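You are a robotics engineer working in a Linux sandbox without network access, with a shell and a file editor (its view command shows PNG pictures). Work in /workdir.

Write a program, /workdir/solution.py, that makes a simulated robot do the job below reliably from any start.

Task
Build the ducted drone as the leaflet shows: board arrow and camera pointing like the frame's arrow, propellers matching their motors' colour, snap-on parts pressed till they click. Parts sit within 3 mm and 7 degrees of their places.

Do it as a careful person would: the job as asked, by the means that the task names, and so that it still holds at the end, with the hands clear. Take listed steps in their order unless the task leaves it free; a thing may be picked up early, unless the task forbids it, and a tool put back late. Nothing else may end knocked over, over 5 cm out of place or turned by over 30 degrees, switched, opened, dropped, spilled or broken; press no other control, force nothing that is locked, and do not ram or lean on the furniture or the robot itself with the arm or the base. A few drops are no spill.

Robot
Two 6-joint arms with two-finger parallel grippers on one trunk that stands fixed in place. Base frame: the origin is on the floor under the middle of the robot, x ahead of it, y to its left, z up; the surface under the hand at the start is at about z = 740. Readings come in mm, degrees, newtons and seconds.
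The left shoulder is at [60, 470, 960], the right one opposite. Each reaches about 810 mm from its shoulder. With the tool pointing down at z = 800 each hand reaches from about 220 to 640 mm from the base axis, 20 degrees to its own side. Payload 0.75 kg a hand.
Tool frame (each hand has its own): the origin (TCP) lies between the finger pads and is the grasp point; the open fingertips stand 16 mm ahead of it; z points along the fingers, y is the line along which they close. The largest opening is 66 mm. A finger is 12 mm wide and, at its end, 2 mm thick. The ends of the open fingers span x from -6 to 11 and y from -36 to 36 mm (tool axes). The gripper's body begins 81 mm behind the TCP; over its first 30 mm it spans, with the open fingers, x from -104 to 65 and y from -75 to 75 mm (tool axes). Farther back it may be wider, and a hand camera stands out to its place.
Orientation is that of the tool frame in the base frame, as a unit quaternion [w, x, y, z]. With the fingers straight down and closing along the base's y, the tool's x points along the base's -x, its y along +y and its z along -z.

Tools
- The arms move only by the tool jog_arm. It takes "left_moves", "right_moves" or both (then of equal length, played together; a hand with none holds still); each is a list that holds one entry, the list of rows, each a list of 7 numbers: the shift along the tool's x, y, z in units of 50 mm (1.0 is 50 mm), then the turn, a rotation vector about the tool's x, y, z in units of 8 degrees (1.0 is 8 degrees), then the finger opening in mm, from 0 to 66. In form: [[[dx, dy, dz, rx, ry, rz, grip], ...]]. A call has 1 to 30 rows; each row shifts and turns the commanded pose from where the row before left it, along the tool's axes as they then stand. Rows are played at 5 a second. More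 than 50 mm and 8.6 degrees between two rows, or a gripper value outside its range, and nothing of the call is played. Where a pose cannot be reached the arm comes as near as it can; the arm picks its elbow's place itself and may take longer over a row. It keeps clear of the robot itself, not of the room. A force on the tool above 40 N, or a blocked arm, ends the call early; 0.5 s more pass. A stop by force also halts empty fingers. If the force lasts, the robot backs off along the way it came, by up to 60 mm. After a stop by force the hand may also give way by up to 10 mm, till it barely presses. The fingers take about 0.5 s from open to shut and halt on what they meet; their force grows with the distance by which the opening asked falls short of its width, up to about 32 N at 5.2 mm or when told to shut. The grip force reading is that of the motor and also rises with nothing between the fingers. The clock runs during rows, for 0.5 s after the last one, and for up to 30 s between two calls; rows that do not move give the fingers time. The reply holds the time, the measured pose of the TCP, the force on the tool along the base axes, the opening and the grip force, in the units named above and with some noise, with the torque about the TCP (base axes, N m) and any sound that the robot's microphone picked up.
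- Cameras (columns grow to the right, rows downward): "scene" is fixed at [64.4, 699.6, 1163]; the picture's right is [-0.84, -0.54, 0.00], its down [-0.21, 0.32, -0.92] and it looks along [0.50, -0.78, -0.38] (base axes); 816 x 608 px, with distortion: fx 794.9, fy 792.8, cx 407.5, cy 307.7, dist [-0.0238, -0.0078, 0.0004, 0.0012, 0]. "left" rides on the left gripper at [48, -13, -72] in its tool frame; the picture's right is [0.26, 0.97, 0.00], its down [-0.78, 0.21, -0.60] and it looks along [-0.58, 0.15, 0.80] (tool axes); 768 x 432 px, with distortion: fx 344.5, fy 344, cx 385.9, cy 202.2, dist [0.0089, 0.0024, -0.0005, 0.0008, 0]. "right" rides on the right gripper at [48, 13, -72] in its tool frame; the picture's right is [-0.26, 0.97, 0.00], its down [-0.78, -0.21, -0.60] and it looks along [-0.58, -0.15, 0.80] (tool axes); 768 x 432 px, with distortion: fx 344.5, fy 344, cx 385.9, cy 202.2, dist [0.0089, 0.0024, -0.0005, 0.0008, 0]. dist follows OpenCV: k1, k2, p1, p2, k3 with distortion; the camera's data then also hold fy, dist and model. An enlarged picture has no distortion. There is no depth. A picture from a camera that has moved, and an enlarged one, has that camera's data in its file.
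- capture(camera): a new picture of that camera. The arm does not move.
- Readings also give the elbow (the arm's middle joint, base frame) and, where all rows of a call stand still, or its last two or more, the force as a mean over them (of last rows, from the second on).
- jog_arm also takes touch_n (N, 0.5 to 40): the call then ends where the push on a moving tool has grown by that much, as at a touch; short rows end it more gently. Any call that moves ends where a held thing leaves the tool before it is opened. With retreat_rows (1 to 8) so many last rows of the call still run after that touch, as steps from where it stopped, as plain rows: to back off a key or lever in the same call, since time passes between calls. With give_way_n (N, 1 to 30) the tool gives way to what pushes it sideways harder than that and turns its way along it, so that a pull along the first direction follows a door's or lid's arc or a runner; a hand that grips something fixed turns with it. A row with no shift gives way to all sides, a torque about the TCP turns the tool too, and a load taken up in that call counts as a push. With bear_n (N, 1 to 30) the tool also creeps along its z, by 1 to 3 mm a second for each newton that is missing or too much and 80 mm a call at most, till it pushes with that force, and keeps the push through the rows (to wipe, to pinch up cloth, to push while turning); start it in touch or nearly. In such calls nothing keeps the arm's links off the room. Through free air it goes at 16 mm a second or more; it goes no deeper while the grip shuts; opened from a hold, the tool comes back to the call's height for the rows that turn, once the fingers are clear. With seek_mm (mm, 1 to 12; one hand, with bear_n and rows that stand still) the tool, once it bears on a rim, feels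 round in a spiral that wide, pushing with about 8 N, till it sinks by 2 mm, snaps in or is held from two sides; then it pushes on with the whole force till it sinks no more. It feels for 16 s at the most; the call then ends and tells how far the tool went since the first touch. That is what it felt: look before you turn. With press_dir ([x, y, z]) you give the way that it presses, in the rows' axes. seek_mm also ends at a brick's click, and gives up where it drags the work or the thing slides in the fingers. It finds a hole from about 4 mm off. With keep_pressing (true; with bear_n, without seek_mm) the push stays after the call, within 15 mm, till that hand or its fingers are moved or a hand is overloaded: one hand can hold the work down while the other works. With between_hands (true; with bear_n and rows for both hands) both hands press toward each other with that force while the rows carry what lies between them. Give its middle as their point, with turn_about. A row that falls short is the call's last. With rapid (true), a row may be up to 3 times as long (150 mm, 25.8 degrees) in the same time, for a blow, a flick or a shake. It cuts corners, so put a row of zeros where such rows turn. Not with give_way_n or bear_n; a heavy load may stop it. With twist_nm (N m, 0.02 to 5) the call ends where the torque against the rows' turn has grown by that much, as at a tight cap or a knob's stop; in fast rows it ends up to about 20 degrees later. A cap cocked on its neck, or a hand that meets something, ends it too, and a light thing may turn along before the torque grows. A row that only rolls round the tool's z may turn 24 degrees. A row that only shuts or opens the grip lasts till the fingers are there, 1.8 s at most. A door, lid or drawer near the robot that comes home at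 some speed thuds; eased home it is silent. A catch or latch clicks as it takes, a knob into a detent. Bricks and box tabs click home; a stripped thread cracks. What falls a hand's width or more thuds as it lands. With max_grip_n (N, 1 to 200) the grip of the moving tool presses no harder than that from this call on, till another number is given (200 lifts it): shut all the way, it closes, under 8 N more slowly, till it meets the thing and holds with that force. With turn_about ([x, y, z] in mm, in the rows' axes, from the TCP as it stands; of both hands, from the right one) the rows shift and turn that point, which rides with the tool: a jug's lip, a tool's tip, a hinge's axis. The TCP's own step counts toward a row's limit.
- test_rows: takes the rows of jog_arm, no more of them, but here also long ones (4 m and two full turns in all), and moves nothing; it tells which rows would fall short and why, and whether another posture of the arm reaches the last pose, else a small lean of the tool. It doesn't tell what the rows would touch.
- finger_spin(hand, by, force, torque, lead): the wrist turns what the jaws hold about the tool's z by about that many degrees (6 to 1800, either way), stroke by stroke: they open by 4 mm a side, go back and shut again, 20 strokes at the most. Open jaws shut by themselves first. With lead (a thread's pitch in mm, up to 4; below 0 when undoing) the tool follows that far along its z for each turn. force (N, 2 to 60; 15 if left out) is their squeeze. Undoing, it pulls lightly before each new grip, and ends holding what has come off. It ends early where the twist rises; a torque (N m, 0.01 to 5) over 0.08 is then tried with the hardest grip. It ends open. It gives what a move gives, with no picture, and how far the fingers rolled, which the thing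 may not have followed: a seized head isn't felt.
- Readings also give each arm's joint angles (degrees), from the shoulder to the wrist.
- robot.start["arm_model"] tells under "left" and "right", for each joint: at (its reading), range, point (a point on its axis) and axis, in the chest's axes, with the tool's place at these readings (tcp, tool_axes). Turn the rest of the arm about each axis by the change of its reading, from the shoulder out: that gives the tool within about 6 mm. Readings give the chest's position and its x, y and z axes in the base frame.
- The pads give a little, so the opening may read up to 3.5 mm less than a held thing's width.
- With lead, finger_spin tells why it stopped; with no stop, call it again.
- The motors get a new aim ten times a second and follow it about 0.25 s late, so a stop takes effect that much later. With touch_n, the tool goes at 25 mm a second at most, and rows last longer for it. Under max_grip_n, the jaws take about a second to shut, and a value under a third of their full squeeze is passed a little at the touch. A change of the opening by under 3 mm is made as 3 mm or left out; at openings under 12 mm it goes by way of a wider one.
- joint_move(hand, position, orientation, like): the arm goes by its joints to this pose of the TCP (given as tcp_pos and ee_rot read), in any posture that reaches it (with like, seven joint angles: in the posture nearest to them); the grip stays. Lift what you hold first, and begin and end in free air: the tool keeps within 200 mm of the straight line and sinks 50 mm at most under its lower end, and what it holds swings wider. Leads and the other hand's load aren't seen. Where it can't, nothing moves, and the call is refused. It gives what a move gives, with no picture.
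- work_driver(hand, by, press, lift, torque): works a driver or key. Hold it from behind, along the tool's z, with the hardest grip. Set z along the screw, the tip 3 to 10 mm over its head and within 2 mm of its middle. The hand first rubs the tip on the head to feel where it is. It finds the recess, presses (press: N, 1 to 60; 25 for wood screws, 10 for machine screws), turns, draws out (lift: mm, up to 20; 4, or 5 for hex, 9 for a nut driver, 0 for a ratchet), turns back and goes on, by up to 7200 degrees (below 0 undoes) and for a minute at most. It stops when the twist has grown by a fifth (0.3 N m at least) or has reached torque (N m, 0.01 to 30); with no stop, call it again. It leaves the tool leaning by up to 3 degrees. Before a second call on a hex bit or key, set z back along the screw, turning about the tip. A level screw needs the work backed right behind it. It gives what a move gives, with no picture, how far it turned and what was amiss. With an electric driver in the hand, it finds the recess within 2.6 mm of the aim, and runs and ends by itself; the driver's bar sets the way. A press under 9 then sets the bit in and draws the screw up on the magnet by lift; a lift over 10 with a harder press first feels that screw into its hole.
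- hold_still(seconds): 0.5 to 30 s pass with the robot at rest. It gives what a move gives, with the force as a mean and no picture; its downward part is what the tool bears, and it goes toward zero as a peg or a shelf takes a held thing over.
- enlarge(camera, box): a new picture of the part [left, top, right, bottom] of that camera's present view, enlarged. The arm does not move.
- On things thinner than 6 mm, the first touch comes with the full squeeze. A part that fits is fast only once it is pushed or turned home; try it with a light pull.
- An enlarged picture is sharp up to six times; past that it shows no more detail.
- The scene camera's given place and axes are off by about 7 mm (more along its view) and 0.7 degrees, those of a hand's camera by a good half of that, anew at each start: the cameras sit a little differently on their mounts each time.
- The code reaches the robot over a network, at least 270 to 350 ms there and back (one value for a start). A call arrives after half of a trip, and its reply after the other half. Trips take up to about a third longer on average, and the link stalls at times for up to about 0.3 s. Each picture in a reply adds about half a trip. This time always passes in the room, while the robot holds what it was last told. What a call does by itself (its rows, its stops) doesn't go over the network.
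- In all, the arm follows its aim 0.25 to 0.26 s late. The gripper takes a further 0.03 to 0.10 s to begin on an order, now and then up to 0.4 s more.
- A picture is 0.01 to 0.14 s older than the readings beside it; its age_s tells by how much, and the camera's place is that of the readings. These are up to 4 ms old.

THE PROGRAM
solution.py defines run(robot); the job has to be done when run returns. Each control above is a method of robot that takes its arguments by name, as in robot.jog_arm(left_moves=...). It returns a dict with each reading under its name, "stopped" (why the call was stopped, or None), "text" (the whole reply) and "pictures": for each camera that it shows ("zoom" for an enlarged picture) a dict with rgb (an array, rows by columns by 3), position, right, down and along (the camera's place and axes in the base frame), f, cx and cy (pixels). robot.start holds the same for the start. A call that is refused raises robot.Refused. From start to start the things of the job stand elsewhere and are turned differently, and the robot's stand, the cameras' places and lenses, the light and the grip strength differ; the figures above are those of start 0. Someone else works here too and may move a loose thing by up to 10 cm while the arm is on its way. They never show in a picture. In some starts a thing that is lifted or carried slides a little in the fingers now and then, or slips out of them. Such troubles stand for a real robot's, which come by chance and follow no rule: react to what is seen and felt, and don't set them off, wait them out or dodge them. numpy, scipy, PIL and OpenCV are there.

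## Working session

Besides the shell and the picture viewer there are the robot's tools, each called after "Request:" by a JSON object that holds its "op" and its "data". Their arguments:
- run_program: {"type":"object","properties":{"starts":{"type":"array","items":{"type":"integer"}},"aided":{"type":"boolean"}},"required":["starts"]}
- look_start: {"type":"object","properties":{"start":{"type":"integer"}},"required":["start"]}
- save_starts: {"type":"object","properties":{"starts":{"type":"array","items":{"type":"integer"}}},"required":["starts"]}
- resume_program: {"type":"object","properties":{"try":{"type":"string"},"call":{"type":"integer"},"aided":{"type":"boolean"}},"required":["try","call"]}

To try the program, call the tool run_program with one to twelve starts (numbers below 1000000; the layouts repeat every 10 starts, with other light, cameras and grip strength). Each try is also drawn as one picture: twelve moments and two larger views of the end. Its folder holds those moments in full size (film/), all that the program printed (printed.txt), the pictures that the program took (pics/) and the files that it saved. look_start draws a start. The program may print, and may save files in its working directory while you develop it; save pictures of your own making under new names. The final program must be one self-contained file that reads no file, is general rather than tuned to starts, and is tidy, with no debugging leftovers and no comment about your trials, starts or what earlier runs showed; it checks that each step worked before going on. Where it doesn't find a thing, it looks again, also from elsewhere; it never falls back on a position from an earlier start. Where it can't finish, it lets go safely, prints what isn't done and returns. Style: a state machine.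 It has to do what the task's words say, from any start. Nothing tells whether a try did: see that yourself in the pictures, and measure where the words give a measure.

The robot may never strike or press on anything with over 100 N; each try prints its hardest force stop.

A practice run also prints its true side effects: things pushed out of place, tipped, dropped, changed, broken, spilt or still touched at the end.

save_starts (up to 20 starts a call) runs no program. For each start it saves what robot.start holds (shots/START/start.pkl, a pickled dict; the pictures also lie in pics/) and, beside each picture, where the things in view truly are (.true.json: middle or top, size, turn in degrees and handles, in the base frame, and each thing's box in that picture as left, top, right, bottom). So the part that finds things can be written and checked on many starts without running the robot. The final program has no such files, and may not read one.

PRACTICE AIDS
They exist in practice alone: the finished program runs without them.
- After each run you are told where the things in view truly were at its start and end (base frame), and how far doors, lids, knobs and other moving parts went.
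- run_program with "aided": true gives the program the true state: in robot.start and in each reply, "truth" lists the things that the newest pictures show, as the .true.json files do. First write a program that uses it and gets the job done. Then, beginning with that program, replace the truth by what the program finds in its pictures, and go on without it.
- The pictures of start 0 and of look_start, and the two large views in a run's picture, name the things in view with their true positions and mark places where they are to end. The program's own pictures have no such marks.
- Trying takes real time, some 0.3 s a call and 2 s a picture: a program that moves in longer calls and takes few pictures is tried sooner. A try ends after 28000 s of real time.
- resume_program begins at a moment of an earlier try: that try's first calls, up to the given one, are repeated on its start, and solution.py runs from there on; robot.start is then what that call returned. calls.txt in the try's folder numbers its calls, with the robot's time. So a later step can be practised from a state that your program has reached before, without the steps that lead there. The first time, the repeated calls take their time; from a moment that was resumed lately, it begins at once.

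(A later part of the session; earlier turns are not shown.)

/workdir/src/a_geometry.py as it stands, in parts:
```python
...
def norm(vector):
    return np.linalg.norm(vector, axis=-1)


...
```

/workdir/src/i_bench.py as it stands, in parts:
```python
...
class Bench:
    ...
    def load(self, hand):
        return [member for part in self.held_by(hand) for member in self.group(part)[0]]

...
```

Request:
{"op": "run_program", "data": {"starts": [55,70,71,72,73,74,75,76,77,78,79,85]}}

```text
start 55: the program ran to its end; ended at 2069 s after 1379 calls; force stops 0; side effects: none; picture: runs/028_start55/film.png
truly, at the start (base frame, mm): ducted drone frame middle [561.0, -122.0, 756.0], turned -91.0 degrees; flight board middle [324.0, -356.0, 746.0], turned -79.0 degrees; propeller duct middle [398.0, 54.0, 753.0], turned -67.0 degrees; propeller duct middle [402.0, -255.0, 753.0], turned -68.0 degrees; propeller duct middle [578.0, -258.0, 753.0], turned -92.0 degrees; propeller duct middle [520.0, 81.0, 753.0], turned -76.0 degrees; push-on propeller middle [322.0, 196.0, 748.0], turned -50.0 degrees; push-on propeller middle [607.0, 242.0, 748.0], turned -98.0 degrees; push-on propeller middle [612.0, 90.0, 748.0], turned -101.0 degrees; push-on propeller middle [479.0, 225.0, 748.0], turned -109.0 degrees; camera canopy middle [610.0, -416.0, 754.0], turned -89.0 degrees; clip-in battery middle [547.0, -366.0, 749.0], turned 6.0 degrees; video antenna middle [662.0, 257.0, 762.0], turned -63.0 degrees; thumb nut middle [450.0, 337.0, 746.0], turned -90.0 degrees; thumb nut middle [508.0, 337.0, 746.0], turned -90.0 degrees; spacer middle [450.0, 387.0, 752.0], turned -90.0 degrees
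truly, at the end (base frame, mm): ducted drone frame middle [420.0, -167.0, 756.0], turned -49.0 degrees; propeller duct middle [498.0, -174.0, 760.0], turned -48.0 degrees; propeller duct middle [341.0, -159.0, 760.0], turned -49.0 degrees; propeller duct middle [417.0, -246.0, 760.0], turned -48.0 degrees; propeller duct middle [422.0, -87.0, 760.0], turned -48.0 degrees; push-on propeller middle [341.0, -159.0, 772.0], turned 131.0 degrees; push-on propeller middle [422.0, -87.0, 772.0], turned 132.0 degrees; push-on propeller middle [498.0, -174.0, 772.0], turned 131.0 degrees; push-on propeller middle [417.0, -246.0, 772.0], turned 132.0 degrees; camera canopy middle [419.0, -167.0, 762.0], turned -49.0 degrees; clip-in battery middle [420.0, -167.0, 780.0], turned -48.0 degrees; video antenna middle [456.0, -134.0, 770.0], turned -155.0 degrees; spacer middle [450.0, 387.0, 752.0], turned -90.0 degrees; thumb nut middle [450.0, 337.0, 746.0], turned -90.0 degrees; top plate middle [480.0, 475.0, 748.0], turned -95.0 degrees; spacer middle [508.0, 387.0, 752.0], turned -90.0 degrees
Setback: the fingers did not get down round the duct
Setback: the fingers did not get down round the antenna
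The drone is built.

start 70: the program ran to its end; ended at 1889 s after 1294 calls; force stops 0; side effects: none; picture: runs/028_start70/film.png
truly, at the start (base frame, mm): ducted drone frame middle [528.0, -92.0, 756.0], turned -90.0 degrees; flight board middle [426.0, -342.0, 746.0], turned -57.0 degrees; propeller duct middle [377.0, 72.0, 753.0], turned -97.0 degrees; propeller duct middle [385.0, -189.0, 753.0], turned -73.0 degrees; propeller duct middle [618.0, -285.0, 753.0], turned -90.0 degrees; propeller duct middle [545.0, 60.0, 753.0], turned -61.0 degrees; push-on propeller middle [428.0, 254.0, 748.0], turned -90.0 degrees; push-on propeller middle [579.0, 239.0, 748.0], turned -93.0 degrees; push-on propeller middle [636.0, 209.0, 748.0], turned -112.0 degrees; push-on propeller middle [521.0, 200.0, 748.0], turned -127.0 degrees; camera canopy middle [683.0, -406.0, 754.0], turned -90.0 degrees; clip-in battery middle [515.0, -414.0, 749.0], turned -4.0 degrees; video antenna middle [708.0, 199.0, 762.0], turned -86.0 degrees; thumb nut middle [450.0, 337.0, 746.0], turned -90.0 degrees; spacer middle [450.0, 387.0, 752.0], turned -90.0 degrees; thumb nut middle [508.0, 337.0, 746.0], turned -90.0 degrees
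truly, at the end (base frame, mm): ducted drone frame middle [417.0, -177.0, 756.0], turned -52.0 degrees; propeller duct middle [495.0, -188.0, 760.0], turned -141.0 degrees; propeller duct middle [411.0, -256.0, 760.0], turned -52.0 degrees; propeller duct middle [339.0, -165.0, 760.0], turned -142.0 degrees; propeller duct middle [423.0, -98.0, 760.0], turned -142.0 degrees; push-on propeller middle [339.0, -165.0, 772.0], turned 128.0 degrees; push-on propeller middle [423.0, -98.0, 772.0], turned 129.0 degrees; push-on propeller middle [495.0, -188.0, 772.0], turned 128.0 degrees; push-on propeller middle [411.0, -256.0, 772.0], turned 129.0 degrees; camera canopy middle [417.0, -177.0, 762.0], turned -52.0 degrees; clip-in battery middle [417.0, -177.0, 780.0], turned -52.0 degrees; video antenna middle [455.0, -146.0, 770.0], turned 173.0 degrees; spacer middle [450.0, 387.0, 752.0], turned -90.0 degrees; thumb nut middle [450.0, 337.0, 746.0], turned -90.0 degrees; top plate middle [480.0, 475.0, 748.0], turned -95.0 degrees; spacer middle [508.0, 387.0, 752.0], turned -90.0 degrees
The drone is built.

start 71: the program ran to its end; ended at 2049 s after 1287 calls; force stops 0; side effects: none; picture: runs/028_start71/film.png
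truly, at the start (base frame, mm): ducted drone frame middle [569.0, -67.0, 756.0], turned -87.0 degrees; flight board middle [467.0, -438.0, 746.0], turned -65.0 degrees; propeller duct middle [441.0, 78.0, 753.0], turned -105.0 degrees; propeller duct middle [453.0, -256.0, 753.0], turned -80.0 degrees; propeller duct middle [599.0, -266.0, 753.0], turned -89.0 degrees; propeller duct middle [566.0, 97.0, 753.0], turned -68.0 degrees; push-on propeller middle [455.0, 263.0, 748.0], turned -86.0 degrees; push-on propeller middle [580.0, 255.0, 748.0], turned -115.0 degrees; push-on propeller middle [660.0, 179.0, 748.0], turned -108.0 degrees; push-on propeller middle [421.0, 207.0, 748.0], turned -87.0 degrees; camera canopy middle [583.0, -395.0, 754.0], turned -110.0 degrees; clip-in battery middle [502.0, -362.0, 749.0], turned 16.0 degrees; video antenna middle [722.0, 244.0, 762.0], turned -120.0 degrees; thumb nut middle [450.0, 337.0, 746.0], turned -90.0 degrees; thumb nut middle [508.0, 337.0, 746.0], turned -90.0 degrees; spacer middle [450.0, 387.0, 752.0], turned -90.0 degrees
truly, at the end (base frame, mm): ducted drone frame middle [416.0, -176.0, 756.0], turned -51.0 degrees; propeller duct middle [494.0, -187.0, 760.0], turned -141.0 degrees; propeller duct middle [410.0, -255.0, 760.0], turned -54.0 degrees; propeller duct middle [337.0, -165.0, 760.0], turned -51.0 degrees; propeller duct middle [421.0, -97.0, 760.0], turned -140.0 degrees; push-on propeller middle [337.0, -165.0, 772.0], turned 129.0 degrees; push-on propeller middle [421.0, -97.0, 772.0], turned 130.0 degrees; push-on propeller middle [494.0, -187.0, 772.0], turned -51.0 degrees; push-on propeller middle [410.0, -255.0, 772.0], turned 129.0 degrees; camera canopy middle [415.0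, -176.0, 762.0], turned -51.0 degrees; clip-in battery middle [416.0, -176.0, 780.0], turned 129.0 degrees; video antenna middle [454.0, -145.0, 770.0], turned 73.0 degrees; spacer middle [450.0, 387.0, 752.0], turned -90.0 degrees; thumb nut middle [450.0, 337.0, 746.0], turned -90.0 degrees; top plate middle [480.0, 475.0, 748.0], turned -95.0 degrees; spacer middle [508.0, 387.0, 752.0], turned -90.0 degrees
Setback: the arm was stopped: stopped in row 8 (right hand): the held thing left the tool; the commanded pose is now the measured one
The drone is built.

start 72: the program ran to its end; ended at 1787 s after 1189 calls; force stops 0; side effects: none; picture: runs/028_start72/film.png
truly, at the start (base frame, mm): ducted drone frame middle [555.0, -118.0, 756.0], turned -95.0 degrees; flight board middle [468.0, -388.0, 746.0], turned -72.0 degrees; propeller duct middle [367.0, 0.0, 753.0], turned -73.0 degrees; propeller duct middle [372.0, -217.0, 753.0], turned -120.0 degrees; propeller duct middle [634.0, -310.0, 753.0], turned -91.0 degrees; propeller duct middle [654.0, 93.0, 753.0], turned -80.0 degrees; push-on propeller middle [460.0, 124.0, 748.0], turned -79.0 degrees; push-on propeller middle [676.0, 214.0, 748.0], turned -81.0 degrees; push-on propeller middle [601.0, 208.0, 748.0], turned -79.0 degrees; push-on propeller middle [462.0, 218.0, 748.0], turned -67.0 degrees; camera canopy middle [631.0, -398.0, 754.0], turned -104.0 degrees; clip-in battery middle [530.0, -399.0, 749.0], turned -4.0 degrees; video antenna middle [570.0, 135.0, 762.0], turned -122.0 degrees; thumb nut middle [450.0, 337.0, 746.0], turned -90.0 degrees; spacer middle [450.0, 387.0, 752.0], turned -90.0 degrees; thumb nut middle [508.0, 337.0, 746.0],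 turned -90.0 degrees
truly, at the end (base frame, mm): ducted drone frame middle [419.0, -175.0, 756.0], turned -51.0 degrees; propeller duct middle [414.0, -254.0, 760.0], turned -51.0 degrees; propeller duct middle [341.0, -164.0, 760.0], turned -141.0 degrees; propeller duct middle [498.0, -186.0, 760.0], turned -141.0 degrees; propeller duct middle [425.0, -96.0, 760.0], turned 129.0 degrees; push-on propeller middle [341.0, -164.0, 772.0], turned 129.0 degrees; push-on propeller middle [425.0, -96.0, 772.0], turned 129.0 degrees; push-on propeller middle [498.0, -186.0, 772.0], turned 129.0 degrees; push-on propeller middle [414.0, -254.0, 772.0], turned 129.0 degrees; camera canopy middle [419.0, -175.0, 762.0], turned -51.0 degrees; clip-in battery middle [419.0, -175.0, 780.0], turned -51.0 degrees; video antenna middle [457.0, -144.0, 770.0], turned -125.0 degrees; spacer middle [450.0, 387.0, 752.0], turned -90.0 degrees; thumb nut middle [450.0, 337.0, 746.0], turned -90.0 degrees; top plate middle [480.0, 475.0, 748.0], turned -95.0 degrees; spacer middle [508.0, 387.0, 752.0], turned -90.0 degrees
The drone is built.

start 73: the program ran to its end; ended at 1976 s after 1294 calls; force stops 1, the hardest at 40 N; side effects: none; picture: runs/028_start73/film.png
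truly, at the start (base frame, mm): ducted drone frame middle [566.0, -56.0, 756.0], turned -108.0 degrees; flight board middle [449.0, -356.0, 746.0], turned -84.0 degrees; propeller duct middle [393.0, 67.0, 753.0], turned -92.0 degrees; propeller duct middle [394.0, -173.0, 753.0], turned -57.0 degrees; propeller duct middle [592.0, -249.0, 753.0], turned -116.0 degrees; propeller duct middle [630.0, 99.0, 753.0], turned -86.0 degrees; push-on propeller middle [452.0, 166.0, 748.0], turned -107.0 degrees; push-on propeller middle [579.0, 246.0, 748.0], turned -106.0 degrees; push-on propeller middle [644.0, 218.0, 748.0], turned -102.0 degrees; push-on propeller middle [530.0, 141.0, 748.0], turned -76.0 degrees; camera canopy middle [614.0, -356.0, 754.0], turned -102.0 degrees; clip-in battery middle [527.0, -423.0, 749.0], turned -10.0 degrees; video antenna middle [712.0, 208.0, 762.0], turned -76.0 degrees; motor arm middle [450.0, 875.0, 760.0], turned 90.0 degrees; motor arm middle [518.0, 893.0, 760.0], turned -90.0 degrees; bottom plate middle [549.0, 665.0, 765.0], turned -90.0 degrees
truly, at the end (base frame, mm): ducted drone frame middle [408.0, -174.0, 756.0], turned -51.0 degrees; propeller duct middle [487.0, -185.0, 760.0], turned -141.0 degrees; propeller duct middle [403.0, -253.0, 760.0], turned -51.0 degrees; propeller duct middle [330.0, -162.0, 760.0], turned -141.0 degrees; propeller duct middle [414.0, -95.0, 760.0], turned -141.0 degrees; push-on propeller middle [330.0, -162.0, 772.0], turned 128.0 degrees; push-on propeller middle [403.0, -253.0, 772.0], turned 129.0 degrees; push-on propeller middle [487.0, -185.0, 772.0], turned 128.0 degrees; push-on propeller middle [414.0, -95.0, 772.0], turned 129.0 degrees; camera canopy middle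 [408.0, -174.0, 762.0], turned -51.0 degrees; clip-in battery middle [408.0, -174.0, 780.0], turned -51.0 degrees; video antenna middle [447.0, -143.0, 770.0], turned 151.0 degrees; spacer middle [450.0, 387.0, 752.0], turned -90.0 degrees; thumb nut middle [450.0, 337.0, 746.0], turned -90.0 degrees; spacer middle [508.0, 387.0, 752.0], turned -90.0 degrees; top plate middle [480.0, 475.0, 748.0], turned -95.0 degrees
The drone is built.

start 74: the program ran to its end; ended at 2123 s after 1378 calls; force stops 0; side effects: none; picture: runs/028_start74/film.png
truly, at the start (base frame, mm): ducted drone frame middle [531.0, -91.0, 756.0], turned -72.0 degrees; flight board middle [461.0, -423.0, 746.0], turned -55.0 degrees; propeller duct middle [477.0, 100.0, 753.0], turned -82.0 degrees; propeller duct middle [462.0, -289.0, 753.0], turned -76.0 degrees; propeller duct middle [652.0, -268.0, 753.0], turned -99.0 degrees; propeller duct middle [649.0, 67.0, 753.0], turned -80.0 degrees; push-on propeller middle [353.0, 142.0, 748.0], turned -113.0 degrees; push-on propeller middle [456.0, 228.0, 748.0], turned -74.0 degrees; push-on propeller middle [649.0, 202.0, 748.0], turned -79.0 degrees; push-on propeller middle [553.0, 250.0, 748.0], turned -71.0 degrees; camera canopy middle [632.0, -401.0, 754.0], turned -84.0 degrees; video antenna middle [553.0, 145.0, 762.0], turned -69.0 degrees; thumb nut middle [450.0, 337.0, 746.0], turned -90.0 degrees; thumb nut middle [508.0, 337.0, 746.0], turned -90.0 degrees; spacer middle [450.0, 387.0, 752.0], turned -90.0 degrees; spacer middle [508.0, 387.0, 752.0], turned -90.0 degrees
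truly, at the end (base frame, mm): ducted drone frame middle [413.0, -178.0, 756.0], turned -50.0 degrees; propeller duct middle [334.0, -169.0, 760.0], turned -140.0 degrees; propeller duct middle [409.0, -258.0, 760.0], turned -50.0 degrees; propeller duct middle [491.0, -188.0, 760.0], turned -50.0 degrees; propeller duct middle [416.0, -99.0, 760.0], turned -141.0 degrees; push-on propeller middle [334.0, -169.0, 772.0], turned 130.0 degrees; push-on propeller middle [409.0, -258.0, 772.0], turned 130.0 degrees; push-on propeller middle [491.0, -188.0, 772.0], turned 129.0 degrees; push-on propeller middle [416.0, -99.0, 772.0], turned 130.0 degrees; camera canopy middle [412.0, -179.0, 762.0], turned -50.0 degrees; clip-in battery middle [413.0, -178.0, 780.0], turned 130.0 degrees; video antenna middle [450.0, -147.0, 770.0], turned -162.0 degrees; spacer middle [450.0, 387.0, 752.0], turned -90.0 degrees; thumb nut middle [450.0, 337.0, 746.0], turned -90.0 degrees; top plate middle [480.0, 475.0, 748.0], turned -95.0 degrees; spacer middle [508.0, 387.0, 752.0], turned -90.0 degrees
The drone is built.

start 75: the program ran to its end; ended at 2256 s after 1485 calls; force stops 0; side effects: none; picture: runs/028_start75/film.png
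truly, at the start (base frame, mm): ducted drone frame middle [561.0, -122.0, 756.0], turned -91.0 degrees; flight board middle [324.0, -356.0, 746.0], turned -79.0 degrees; propeller duct middle [398.0, 54.0, 753.0], turned -67.0 degrees; propeller duct middle [402.0, -255.0, 753.0], turned -68.0 degrees; propeller duct middle [578.0, -258.0, 753.0], turned -92.0 degrees; propeller duct middle [520.0, 81.0, 753.0], turned -76.0 degrees; push-on propeller middle [322.0, 196.0, 748.0], turned -50.0 degrees; push-on propeller middle [607.0, 242.0, 748.0], turned -98.0 degrees; push-on propeller middle [612.0, 90.0, 748.0], turned -101.0 degrees; push-on propeller middle [479.0, 225.0, 748.0], turned -109.0 degrees; camera canopy middle [610.0, -416.0, 754.0], turned -89.0 degrees; clip-in battery middle [547.0, -366.0, 749.0], turned 6.0 degrees; video antenna middle [662.0, 257.0, 762.0], turned -63.0 degrees; thumb nut middle [450.0, 337.0, 746.0], turned -90.0 degrees; spacer middle [450.0, 387.0, 752.0], turned -90.0 degrees; thumb nut middle [508.0, 337.0, 746.0], turned -90.0 degrees
truly, at the end (base frame, mm): ducted drone frame middle [422.0, -165.0, 756.0], turned -49.0 degrees; propeller duct middle [501.0, -174.0, 760.0], turned -139.0 degrees; propeller duct middle [344.0, -156.0, 760.0], turned -49.0 degrees; propeller duct middle [419.0, -244.0, 760.0], turned -49.0 degrees; propeller duct middle [426.0, -86.0, 760.0], turned -49.0 degrees; push-on propeller middle [344.0, -156.0, 772.0], turned 131.0 degrees; push-on propeller middle [426.0, -86.0, 772.0], turned 132.0 degrees; push-on propeller middle [501.0, -174.0, 772.0], turned 131.0 degrees; push-on propeller middle [419.0, -244.0, 772.0], turned 131.0 degrees; camera canopy middle [422.0, -165.0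, 762.0], turned -49.0 degrees; clip-in battery middle [422.0, -165.0, 780.0], turned -49.0 degrees; video antenna middle [460.0, -133.0, 770.0], turned -76.0 degrees; spacer middle [450.0, 387.0, 752.0], turned -90.0 degrees; thumb nut middle [450.0, 337.0, 746.0], turned -90.0 degrees; top plate middle [480.0, 475.0, 748.0], turned -95.0 degrees; spacer middle [508.0, 387.0, 752.0], turned -90.0 degrees
Setback: the fingers did not get down round the antenna
The drone is built.

start 76: the program ran to its end; ended at 2211 s after 1445 calls; force stops 0; side effects: none; picture: runs/028_start76/film.png
truly, at the start (base frame, mm): ducted drone frame middle [524.0, -111.0, 756.0], turned -86.0 degrees; flight board middle [324.0, -291.0, 746.0], turned -79.0 degrees; propeller duct middle [439.0, 102.0, 753.0], turned -65.0 degrees; propeller duct middle [490.0, -264.0, 753.0], turned -66.0 degrees; propeller duct middle [676.0, -264.0, 753.0], turned -98.0 degrees; propeller duct middle [573.0, 108.0, 753.0], turned -103.0 degrees; push-on propeller middle [358.0, 222.0, 748.0], turned -91.0 degrees; push-on propeller middle [571.0, 213.0, 748.0], turned -90.0 degrees; push-on propeller middle [620.0, 216.0, 748.0], turned -89.0 degrees; push-on propeller middle [468.0, 240.0, 748.0], turned -101.0 degrees; camera canopy middle [607.0, -360.0, 754.0], turned -82.0 degrees; clip-in battery middle [504.0, -418.0, 749.0], turned -13.0 degrees; video antenna middle [678.0, 191.0, 762.0], turned -68.0 degrees; thumb nut middle [450.0, 337.0, 746.0], turned -90.0 degrees; thumb nut middle [508.0, 337.0, 746.0], turned -90.0 degrees; spacer middle [450.0, 387.0, 752.0], turned -90.0 degrees
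truly, at the end (base frame, mm): ducted drone frame middle [415.0, -174.0, 756.0], turned -50.0 degrees; propeller duct middle [336.0, -165.0, 760.0], turned -140.0 degrees; propeller duct middle [411.0, -254.0, 760.0], turned -50.0 degrees; propeller duct middle [419.0, -95.0, 760.0], turned -50.0 degrees; propeller duct middle [494.0, -184.0, 760.0], turned -50.0 degrees; push-on propeller middle [336.0, -165.0, 772.0], turned 130.0 degrees; push-on propeller middle [419.0, -95.0, 772.0], turned 130.0 degrees; push-on propeller middle [494.0, -184.0, 772.0], turned 129.0 degrees; push-on propeller middle [411.0, -254.0, 772.0], turned 130.0 degrees; camera canopy middle [414.0, -175.0, 762.0], turned -50.0 degrees; clip-in battery middle [415.0, -174.0, 780.0], turned -50.0 degrees; video antenna middle [452.0, -143.0, 770.0], turned -156.0 degrees; spacer middle [450.0, 387.0, 752.0], turned -90.0 degrees; thumb nut middle [450.0, 337.0, 746.0], turned -90.0 degrees; top plate middle [480.0, 475.0, 748.0], turned -95.0 degrees; thumb nut middle [508.0, 337.0, 746.0], turned -90.0 degrees
Setback: the orange propeller was lost from sight
The drone is built.

start 77: the program ran to its end; ended at 2015 s after 1316 calls; force stops 0; side effects: none; picture: runs/028_start77/film.png
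truly, at the start (base frame, mm): ducted drone frame middle [587.0, -107.0, 756.0], turned -75.0 degrees; flight board middle [496.0, -429.0, 746.0], turned -104.0 degrees; propeller duct middle [500.0, 65.0, 753.0], turned -112.0 degrees; propeller duct middle [418.0, -257.0, 753.0], turned -114.0 degrees; propeller duct middle [624.0, -265.0, 753.0], turned -96.0 degrees; propeller duct middle [637.0, 60.0, 753.0], turned -92.0 degrees; push-on propeller middle [423.0, 239.0, 748.0], turned -111.0 degrees; push-on propeller middle [553.0, 258.0, 748.0], turned -78.0 degrees; push-on propeller middle [623.0, 240.0, 748.0], turned -67.0 degrees; push-on propeller middle [501.0, 195.0, 748.0], turned -111.0 degrees; camera canopy middle [645.0, -353.0, 754.0], turned -84.0 degrees; clip-in battery middle [553.0, -395.0, 749.0], turned 25.0 degrees; video antenna middle [656.0, 176.0, 762.0], turned -118.0 degrees; thumb nut middle [450.0, 337.0, 746.0], turned -90.0 degrees; thumb nut middle [508.0, 337.0, 746.0], turned -90.0 degrees; spacer middle [450.0, 387.0, 752.0], turned -90.0 degrees
truly, at the end (base frame, mm): ducted drone frame middle [411.0, -172.0, 756.0], turned -50.0 degrees; propeller duct middle [490.0, -182.0, 760.0], turned -140.0 degrees; propeller duct middle [407.0, -251.0, 760.0], turned -140.0 degrees; propeller duct middle [333.0, -163.0, 760.0], turned 130.0 degrees; propeller duct middle [415.0, -93.0, 760.0], turned 130.0 degrees; push-on propeller middle [333.0, -163.0, 772.0], turned 130.0 degrees; push-on propeller middle [415.0, -93.0, 772.0], turned 131.0 degrees; push-on propeller middle [490.0, -182.0, 772.0], turned 129.0 degrees; push-on propeller middle [407.0, -251.0, 772.0], turned 131.0 degrees; camera canopy middle [411.0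, -173.0, 762.0], turned -50.0 degrees; clip-in battery middle [411.0, -172.0, 780.0], turned 130.0 degrees; video antenna middle [449.0, -141.0, 770.0], turned -171.0 degrees; spacer middle [450.0, 387.0, 752.0], turned -90.0 degrees; thumb nut middle [450.0, 337.0, 746.0], turned -90.0 degrees; top plate middle [480.0, 475.0, 748.0], turned -95.0 degrees; spacer middle [508.0, 387.0, 752.0], turned -90.0 degrees
The drone is built.

start 78: the program ran to its end; ended at 2253 s after 1538 calls; force stops 0; side effects: none; picture: runs/028_start78/film.png
truly, at the start (base frame, mm): ducted drone frame middle [539.0, -114.0, 756.0], turned -54.0 degrees; flight board middle [550.0, -440.0, 746.0], turned -94.0 degrees; propeller duct middle [501.0, 55.0, 753.0], turned -80.0 degrees; propeller duct middle [469.0, -291.0, 753.0], turned -85.0 degrees; propeller duct middle [629.0, -292.0, 753.0], turned -104.0 degrees; propeller duct middle [637.0, 71.0, 753.0], turned -101.0 degrees; push-on propeller middle [395.0, 112.0, 748.0], turned -84.0 degrees; push-on propeller middle [443.0, 215.0, 748.0], turned -103.0 degrees; push-on propeller middle [672.0, 192.0, 748.0], turned -103.0 degrees; push-on propeller middle [527.0, 164.0, 748.0], turned -99.0 degrees; camera canopy middle [685.0, -413.0, 754.0], turned -99.0 degrees; clip-in battery middle [546.0, -369.0, 749.0], turned 1.0 degrees; video antenna middle [601.0, 145.0, 762.0], turned -78.0 degrees; thumb nut middle [450.0, 337.0, 746.0], turned -90.0 degrees
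truly, at the end (base frame, mm): ducted drone frame middle [378.0, -178.0, 756.0], turned -47.0 degrees; propeller duct middle [457.0, -183.0, 760.0], turned -47.0 degrees; propeller duct middle [379.0, -257.0, 760.0], turned -47.0 degrees; propeller duct middle [299.0, -173.0, 760.0], turned -47.0 degrees; propeller duct middle [378.0, -99.0, 760.0], turned 133.0 degrees; push-on propeller middle [299.0, -173.0, 772.0], turned 133.0 degrees; push-on propeller middle [379.0, -257.0, 772.0], turned -47.0 degrees; push-on propeller middle [457.0, -183.0, 772.0], turned 133.0 degrees; push-on propeller middle [378.0, -99.0, 772.0], turned 134.0 degrees; camera canopy middle [378.0, -178.0, 762.0], turned -47.0 degrees; clip-in battery middle [378.0, -178.0, 780.0], turned -47.0 degrees; video antenna middle [414.0, -144.0, 770.0], turned -121.0 degrees; spacer middle [450.0, 387.0, 752.0], turned -90.0 degrees; thumb nut middle [450.0, 337.0, 746.0], turned -90.0 degrees; top plate middle [480.0, 475.0, 748.0], turned -95.0 degrees; spacer middle [508.0, 387.0, 752.0], turned -90.0 degrees
Setback: the green propeller was missed
The drone is built.

start 79: the program ran to its end; ended at 1939 s after 1292 calls; force stops 0; side effects: none; picture: runs/028_start79/film.png
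truly, at the start (base frame, mm): ducted drone frame middle [568.0, -104.0, 756.0], turned -106.0 degrees; flight board middle [365.0, -378.0, 746.0], turned -47.0 degrees; propeller duct middle [471.0, 88.0, 753.0], turned -68.0 degrees; propeller duct middle [407.0, -259.0, 753.0], turned -86.0 degrees; propeller duct middle [528.0, -268.0, 753.0], turned -51.0 degrees; propeller duct middle [602.0, 115.0, 753.0], turned -91.0 degrees; push-on propeller middle [368.0, 140.0, 748.0], turned -123.0 degrees; push-on propeller middle [549.0, 214.0, 748.0], turned -94.0 degrees; push-on propeller middle [605.0, 228.0, 748.0], turned -94.0 degrees; push-on propeller middle [466.0, 208.0, 748.0], turned -112.0 degrees; camera canopy middle [720.0, -379.0, 754.0], turned -77.0 degrees; clip-in battery middle [543.0, -429.0, 749.0], turned 13.0 degrees; video antenna middle [663.0, 228.0, 762.0], turned -118.0 degrees; thumb nut middle [450.0, 337.0, 746.0], turned -90.0 degrees; thumb nut middle [508.0, 337.0, 746.0], turned -90.0 degrees; spacer middle [450.0, 387.0, 752.0], turned -90.0 degrees
truly, at the end (base frame, mm): ducted drone frame middle [405.0, -166.0, 756.0], turned -49.0 degrees; propeller duct middle [484.0, -174.0, 760.0], turned -138.0 degrees; propeller duct middle [327.0, -159.0, 760.0], turned -48.0 degrees; propeller duct middle [403.0, -246.0, 760.0], turned -48.0 degrees; propeller duct middle [408.0, -87.0, 760.0], turned -48.0 degrees; push-on propeller middle [327.0, -159.0, 772.0], turned 131.0 degrees; push-on propeller middle [408.0, -87.0, 772.0], turned 132.0 degrees; push-on propeller middle [484.0, -174.0, 772.0], turned 132.0 degrees; push-on propeller middle [403.0, -246.0, 772.0], turned 132.0 degrees; camera canopy middle [405.0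, -167.0, 762.0], turned -49.0 degrees; clip-in battery middle [405.0, -166.0, 780.0], turned 132.0 degrees; video antenna middle [442.0, -134.0, 770.0], turned 160.0 degrees; spacer middle [450.0, 387.0, 752.0], turned -90.0 degrees; thumb nut middle [450.0, 337.0, 746.0], turned -90.0 degrees; top plate middle [480.0, 475.0, 748.0], turned -95.0 degrees; spacer middle [508.0, 387.0, 752.0], turned -90.0 degrees
The drone is built.

start 85: the program ran to its end; ended at 1963 s after 1295 calls; force stops 0; side effects: none; picture: runs/028_start85/film.png
truly, at the start (base frame, mm): ducted drone frame middle [561.0, -122.0, 756.0], turned -91.0 degrees; flight board middle [324.0, -356.0, 746.0], turned -79.0 degrees; propeller duct middle [398.0, 54.0, 753.0], turned -67.0 degrees; propeller duct middle [402.0, -255.0, 753.0], turned -68.0 degrees; propeller duct middle [578.0, -258.0, 753.0], turned -92.0 degrees; propeller duct middle [520.0, 81.0, 753.0], turned -76.0 degrees; push-on propeller middle [322.0, 196.0, 748.0], turned -50.0 degrees; push-on propeller middle [607.0, 242.0, 748.0], turned -98.0 degrees; push-on propeller middle [612.0, 90.0, 748.0], turned -101.0 degrees; push-on propeller middle [479.0, 225.0, 748.0], turned -109.0 degrees; camera canopy middle [610.0, -416.0, 754.0], turned -89.0 degrees; clip-in battery middle [547.0, -366.0, 749.0], turned 6.0 degrees; video antenna middle [662.0, 257.0, 762.0], turned -63.0 degrees; thumb nut middle [450.0, 337.0, 746.0], turned -90.0 degrees; thumb nut middle [508.0, 337.0, 746.0], turned -90.0 degrees; spacer middle [450.0, 387.0, 752.0], turned -90.0 degrees
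truly, at the end (base frame, mm): ducted drone frame middle [417.0, -167.0, 756.0], turned -49.0 degrees; propeller duct middle [496.0, -175.0, 760.0], turned -139.0 degrees; propeller duct middle [339.0, -159.0, 760.0], turned -49.0 degrees; propeller duct middle [415.0, -246.0, 760.0], turned -48.0 degrees; propeller duct middle [420.0, -88.0, 760.0], turned -138.0 degrees; push-on propeller middle [339.0, -159.0, 772.0], turned 131.0 degrees; push-on propeller middle [420.0, -88.0, 772.0], turned 132.0 degrees; push-on propeller middle [496.0, -175.0, 772.0], turned 131.0 degrees; push-on propeller middle [415.0, -246.0, 772.0], turned 132.0 degrees; camera canopy middle [417.0, -167.0, 762.0], turned -49.0 degrees; clip-in battery middle [417.0, -167.0, 780.0], turned -48.0 degrees; video antenna middle [454.0, -135.0, 770.0], turned -109.0 degrees; spacer middle [450.0, 387.0, 752.0], turned -90.0 degrees; thumb nut middle [450.0, 337.0, 746.0], turned -90.0 degrees; top plate middle [480.0, 475.0, 748.0], turned -95.0 degrees; spacer middle [508.0, 387.0, 752.0], turned -90.0 degrees
The drone is built.
```

```bash
cd /workdir; grep -h "seated" runs/02[578]_*/log.txt | awk '{print $2,$3,($2~/flight|orange|green/?$4:"")}' | sed 's/\[.*//' | sort | uniq -c; grep -n -B8 -A8 "40 N\|force" runs/028_start73/log.txt | cut -c1-190 | head -40; for r in 028_start55 028_start75 027_start54 027_start65; do echo == $r; grep -B3 "did not get down" runs/$r/log.txt | cut -c1-330; done
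```

```text
     31 antenna True 
     31 battery True 
     32 canopy True 
    127 duct True 
     32 flight board False
     62 green propeller True
     62 orange propeller True
53-   glide to 26.0 c64: 32.9(1.5,2.9) 32.7(1.3,0.9) 31.1(1.1,0.2) 28.6(0.2,0.3) 26.7(-0.1,0.6) ang [ 0.35  0.14 -0.1 ]
54-  [40 c69 r duct table ok 0.81] n=1366 span=0.0 step [0.32 0.02 0.29] [-0.02  0.05  0.13] sd [0.04 0.03 0.08] m=2
55-   glide to 12.0 c69: 26.0(-0.2,0.4) 24.5(-0.4,-0.9) 22.4(-0.6,-0.6) 20.8(0.2,-0.4) 18.9(0.1,-0.3) 16.4(0.5,0.2) 14.0(-0.0,0.1) 12.6(-0.5,-0.1) ang [0.36 0.19 0.03]
56-   glide to 0.0 c76: 12.6(-0.5,-0.1) 11.1(0.2,0.3) 8.9(0.9,0.6) 6.8(0.3,-0.5) 3.7(0.6,-0.4) 1.7(0.1,-0.0) 0.4(-0.3,-0.1) ang [0.4  0.08 0.04]
57-CARRY c83 t=118.6 cpu=29 
58-  [41 c87 r duct hand ok 0.62] n=1087 span=0.0 step [-0.43 -0.15  0.14] [0.73 0.2  0.05] sd [0.05 0.04 0.09] m=0 held [ 0.42 -0.03 -0.09 -0.75  0.01 -0.04]
59-SET_DOWN c87 t=126.4 cpu=29 
60-   glide to -1.0 c88: 12.7(0.7,-0.8) 10.4(0.3,0.1) 8.4(0.0,0.2) 7.5(0.5,0.1) 5.3(0.5,-0.2) 3.2(-0.1,-0.1) 1.5(-0.1,-0.4) -0.2(0.1,0.4) -0.3(0.1,0.4) -0.3(-0.0,0.5) -0.3(-0.1,0.5) ang [-0.
61:  !c99 stopped in row 1 (right hand): the force on the tool passed its limit at 40 N (the readings are from after the stop); the commanded pose is now the measured one ['stopped in row 1 
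62-  [42 c102 r duct table ok 0.71/0.71/0.54/0.53] n=947 span=45 step [ 0.06 -0.03 -0.19] [ 0.02  0.01 -0.15] sd [0.09 0.06 0.16] m=0
63-SURVEY c102 t=147.4 cpu=30 
64-CHOOSE c102 t=147.4 cpu=30 
65-ORIENT c102 t=147.4 cpu=30 
66-  [43 c105 r frame table ok 0.70/0.70/0.19/0.17] n=1919 span=27.96067120723245 step [-0.12 -2.49  0.41] [ 0.57 -0.01 -1.72] sd [0.2  0.11 0.2 ] m=2
67-   votes frame ['0.00/0', '6.47/0', '0.80/0', '6.46/0'] True
68-CHOOSE c106 t=155.2 cpu=31 
69-APPROACH c106 t=155.2 cpu=32 right frame at [569.47 -54.25] roll -32 lean 28 cost 1.0 q [ 34.  64.  45.  22.  50. -48.] -> (array([ 410., -175.]), 0)
== 028_start55
  [112 c504 r duct table ok 0.58] n=1418 span=0.0 step [-0.07 -0.13 -0.04] [-0.07 -0.19 -0.02] sd [0.04 0.05 0.09] m=1
   glide to 12.0 c504: 24.2(3.6,-3.0) 22.9(3.7,-2.1) 23.2(3.4,-0.3) 23.3(1.7,0.2) 22.8(1.0,0.3) ang [ 0.19 -0.05 -0.16]
   glide to 0.0 c508: 22.8(1.0,0.3) 22.6(0.8,0.3) 22.6(0.9,0.3) 22.5(0.5,0.3) 22.5(-0.7,0.3) ang [-0.23  0.16 -0.17]
Setback: the fingers did not get down round the duct
--
  [200 c1263 r antenna table ok 0.70] n=347 span=0.0 step [ 0.22  0.07 -0.9 ] [ 0.03 -0.21 -0.53] sd [0.05 0.03 0.15] m=2
   glide to 12.0 c1263: 26.2(0.7,-1.8) 24.7(0.8,-2.0) 25.0(0.3,-0.3) 24.5(-0.1,-0.2) 24.5(-0.4,0.0) ang [ 0.51  0.26 -0.55]
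   glide to 0.0 c1267: 24.5(-0.4,0.0) 20.8(-0.3,0.6) 20.3(-0.9,0.6) 19.2(-1.0,0.9) 15.3(1.1,0.2) 14.2(1.0,0.4) 14.2(1.2,0.5) 13.8(-0.1,0.2) 13.4(-1.8,0.3) ang [-0.17  0.71 -0.52]
Setback: the fingers did not get down round the antenna
== 028_start75
   glide to 12.0 c1316: 27.3(1.2,0.3) 26.5(-1.8,0.5) 24.5(-1.3,-0.6) 24.6(-2.1,-0.4) 24.7(-3.7,-0.4) 24.1(-3.9,-0.4) ang [0.27 0.7  0.06]
   glide to 12.0 c1322: 22.1(6.8,1.7) 19.7(2.0,1.5) 18.6(0.4,0.1) 16.6(0.3,0.4) 15.1(0.3,-0.3) 15.1(-0.1,-0.5) 10.1(1.4,-0.1) ang [-0.31 -0.73 -0.  ]
   glide to 0.0 c1328: 10.1(1.4,-0.1) 8.1(-0.0,-0.2) 7.3(-0.5,0.1) 4.0(-0.5,0.1) 4.1(-1.2,-0.3) 3.5(-1.5,-0.6) 3.1(-1.5,-0.8) ang [-0.13 -0.3  -0.  ]
Setback: the fingers did not get down round the antenna
== 027_start54
  [80 c360 l duct table ok 0.86] n=1383 span=0.0 step [ 0.22 -0.03  0.24] [ 0.03  0.   -0.04] sd [0.03 0.04 0.08] m=2
   glide to 12.0 c360: 24.6(0.3,-0.9) 23.4(0.5,0.1) 22.1(0.4,0.2) 22.0(-0.2,0.3) 21.6(-0.9,0.3) 18.7(-0.5,0.4) 17.3(-0.4,0.4) 14.0(0.8,0.3) 9.5(1.5,0.5) ang [ 0.07 -0.04  0.06]
   glide to 0.0 c368: 9.5(1.5,0.5) 9.5(1.5,0.5) 9.5(0.8,0.8) 9.4(0.0,0.7) 9.2(-0.9,0.3) ang [ 0.53  0.33 -0.03]
Setback: the fingers did not get down round the duct
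== 027_start65
  [126 c637 r duct table ok 0.64] n=1364 span=0.0 step [ 0.05  0.02 -0.03] [0.   0.01 0.01] sd [0.04 0.04 0.08] m=0
   glide to 12.0 c637: 22.8(1.4,1.9) 21.2(1.8,1.2) 21.4(1.5,-0.3) 21.5(0.6,-0.2) 21.5(-0.3,-0.8) ang [ 0.41 -0.4  -0.3 ]
   glide to 0.0 c641: 21.5(-0.3,-0.8) 21.5(-1.1,-0.8) 19.6(-0.9,-0.7) 18.6(-1.2,-0.9) 16.0(0.1,-0.8) 13.6(1.2,-0.4) 13.2(0.2,-0.6) 13.1(-0.6,-0.5) 12.9(-1.3,-0.4) ang [-0.36  0.1  -0.26]
Setback: the fingers did not get down round the duct
```

```bash
cd /workdir && cat > /tmp/f.py <<'E'
import pickle,glob,numpy as np,re
np.set_printoptions(precision=1,suppress=True,linewidth=200)
L=pickle.load(open('runs/028_start73/log.pkl','rb'))['moves']
for c,n,k,o in L:
    if 86<=c<=101: print(c,len(k['right_moves'][0]),np.array(k['right_moves'][0])[:,:3].sum(0)*50,k['right_moves'][0][0][6],o['right_tcp_pos'],o['right_force'],o.get('right_mean force'))
F=[];G=[]
for f in sorted(glob.glob('runs/02[578]*/log.pkl')):
    M={c:(k,o) for c,n,k,o in pickle.load(open(f,'rb'))['moves']};T=open(f.replace('.pkl','.txt')).read()
    for m in re.finditer(r'glide to -1.0 c(\d+):(.*) ang',T):
        c=int(m[1])+len(m[2].split())-1;k,o=M[c];s='left' if 'left_moves' in k else 'right';F.append((np.linalg.norm(o[s+'_force']),f[5:16],c,' '.join(x.split('(')[0] for x in m[2].split()[-5:])))
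    G.append(max(np.linalg.norm(o[s+'_force']) for k,o in M.values() for s in('left','right')))
print(len(F),np.percentile([f[0] for f in F],[10,50,90,97,100]));print(*sorted(F)[-8:],sep='\n');print(np.array(G))
E
python3 /tmp/f.py
```

```text
86 9 [ 1.9 -0.1  0.4] 0.0 [345.4, -334.8, 792.9] [1.2, 1.9, 3.7] [1.55, 1.42, 4.46]
88 8 [ 3.5 -3.1 20.2] 0.0 [341.5, -339.0, 771.3] [2.6, 1.3, 5.5] [2.19, 1.65, 4.32]
89 2 [-0.1 -0.6  2. ] 0.0 [341.9, -340.0, 769.0] [0.4, 1.2, 4.6] None
90 2 [ 0.2 -0.2  2. ] 0.0 [341.9, -340.3, 767.1] [1.2, 1.0, 4.8] None
91 2 [ 0.3 -0.2  2. ] 0.0 [341.3, -340.6, 766.2] [2.4, 1.5, 4.1] None
92 2 [ 0.1 -0.1  2. ] 0.0 [340.9, -340.7, 764.0] [0.7, 1.3, 5.7] None
93 2 [ 0.1 -0.3  2. ] 0.0 [341.2, -340.9, 761.9] [1.3, 0.6, 5.4] None
94 2 [ 0.4 -0.3  2. ] 0.0 [340.8, -340.9, 760.2] [2.8, 0.1, 4.5] None
95 2 [ 0.1 -0.2  2. ] 0.0 [340.9, -341.8, 758.5] [-1.6, 1.0, 9.9] None
96 2 [-0.   0.1  1.1] 0.0 [340.9, -341.8, 758.4] [-0.7, 0.5, 12.9] None
97 2 [-0.   0.1  1. ] 0.0 [341.0, -341.8, 758.4] [-3.0, -1.0, 17.4] None
98 2 [0.  0.1 1. ] 0.0 [341.1, -341.8, 758.4] [-2.8, -2.0, 21.8] None
99 4 [0. 0. 0.] 37.1 [340.4, -342.3, 756.4] [-3.8, -1.3, 0.1] [-2.84, -1.49, 19.82]
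100 6 [ -7.5   1.4 -50.7] 37.1 [342.8, -341.0, 801.4] [0.3, 1.5, -8.8] None
101 4 [0. 0. 0.] 66.0 [343.7, -340.9, 802.3] [-1.2, 0.4, -7.1] [-1.02, -0.95, -7.14]
314 [ 5.  10.6 15.5 18.2 22.1]
(np.float64(18.354563465252994), '028_start71', 809, '2.5 0.5 -0.3 -0.3 -0.4')
(np.float64(18.57175274442345), '025_start27', 843, '1.8 0.1 0.1 0.0 0.0')
(np.float64(18.659581988887105), '027_start50', 721, '1.5 -0.2 -0.2 -0.2 -0.2')
(np.float64(19.138965489283898), '028_start73', 913, '3.9 1.9 1.6 1.6 1.5')
(np.float64(19.171593569654036), '028_start75', 643, '9.3 8.6 8.8 8.7 8.3')
(np.float64(21.048752932181042), '027_start53', 150, '1.3 0.5 0.1 -0.0 0.2')
(np.float64(22.067623342806993), '027_start58', 631, '2.1 2.0 1.2 -0.0 -0.7')
(np.float64(22.069888989299425), '028_start73', 98, '1.5 -0.2 -0.3 -0.3 -0.3')
[31.2 31.5 27.4 33.3 31.3 25.9 34.7 30.3 27.5 31.3 33.1 30.7 26.  27.3 28.4 32.4 27.2 32.7 26.4 28.7 32.8 28.  31.7 30.1 26.9 37.3 30.8 32.3 30.8 37.  29.7 32. ]
```

```bash
cd /workdir; ls; ls src dev; wc -l src/* solution.py; cat dev/build.py
```

```text
dev
lay.py
mont.py
pics
runs
shots
solution.py
src
start0
dev:
an1.py
an2.py
an3.pkl
an3.py
an4.py
brief.py
build.py
cal0.pkl
calset.py
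conf.py
det0.py
drops.py
ed.py
exp_common.py
fing0.py
fr.py
fr2.py
fr3.py
fr4.py
fr5.py
fr6.py
held.py
hunt.py
init0.py
items.py
jt.py
jt2.py
jt3.py
kin0.py
lay2.py
lib.py
m.py
models_v0.py
mv.py
mvs.py
pk2m.py
plansim.py
qs.py
rel.py
st.py
tints.py
tints2.py
tune.py
tune2.py
x_cal.py
x_drop.py
x_exp.py
x_fric.py
x_fric2.py
x_fric3.py
x_log.py
x_res.py

src:
a_geometry.py
b_shape.py
c_models.py
d_vision.py
e_belief.py
f_arm.py
g_parts.py
h_hand.py
i_bench.py
j_plan.py
k_job.py
    97 src/a_geometry.py
    81 src/b_shape.py
   150 src/c_models.py
   284 src/d_vision.py
    54 src/e_belief.py
   155 src/f_arm.py
   242 src/g_parts.py
   107 src/h_hand.py
   345 src/i_bench.py
   166 src/j_plan.py
   586 src/k_job.py
  2449 solution.py
  4716 total
# build.py [dev-script ...]: writes solution.py from src (and appends dev scripts)
import sys,glob,os
up=os.environ.get('UPTO','z')
s='\n\n'.join(open(f).read().strip('\n')+'\n' for f in sorted(glob.glob('/workdir/src/*.py')) if os.path.basename(f)[0]<=up)
for f in sys.argv[1:]: s+='\n\n'+open(f).read()
compile(s,'solution.py','exec')
open('/workdir/solution.py','w').write(s);print(len(s.splitlines()),'lines')
```

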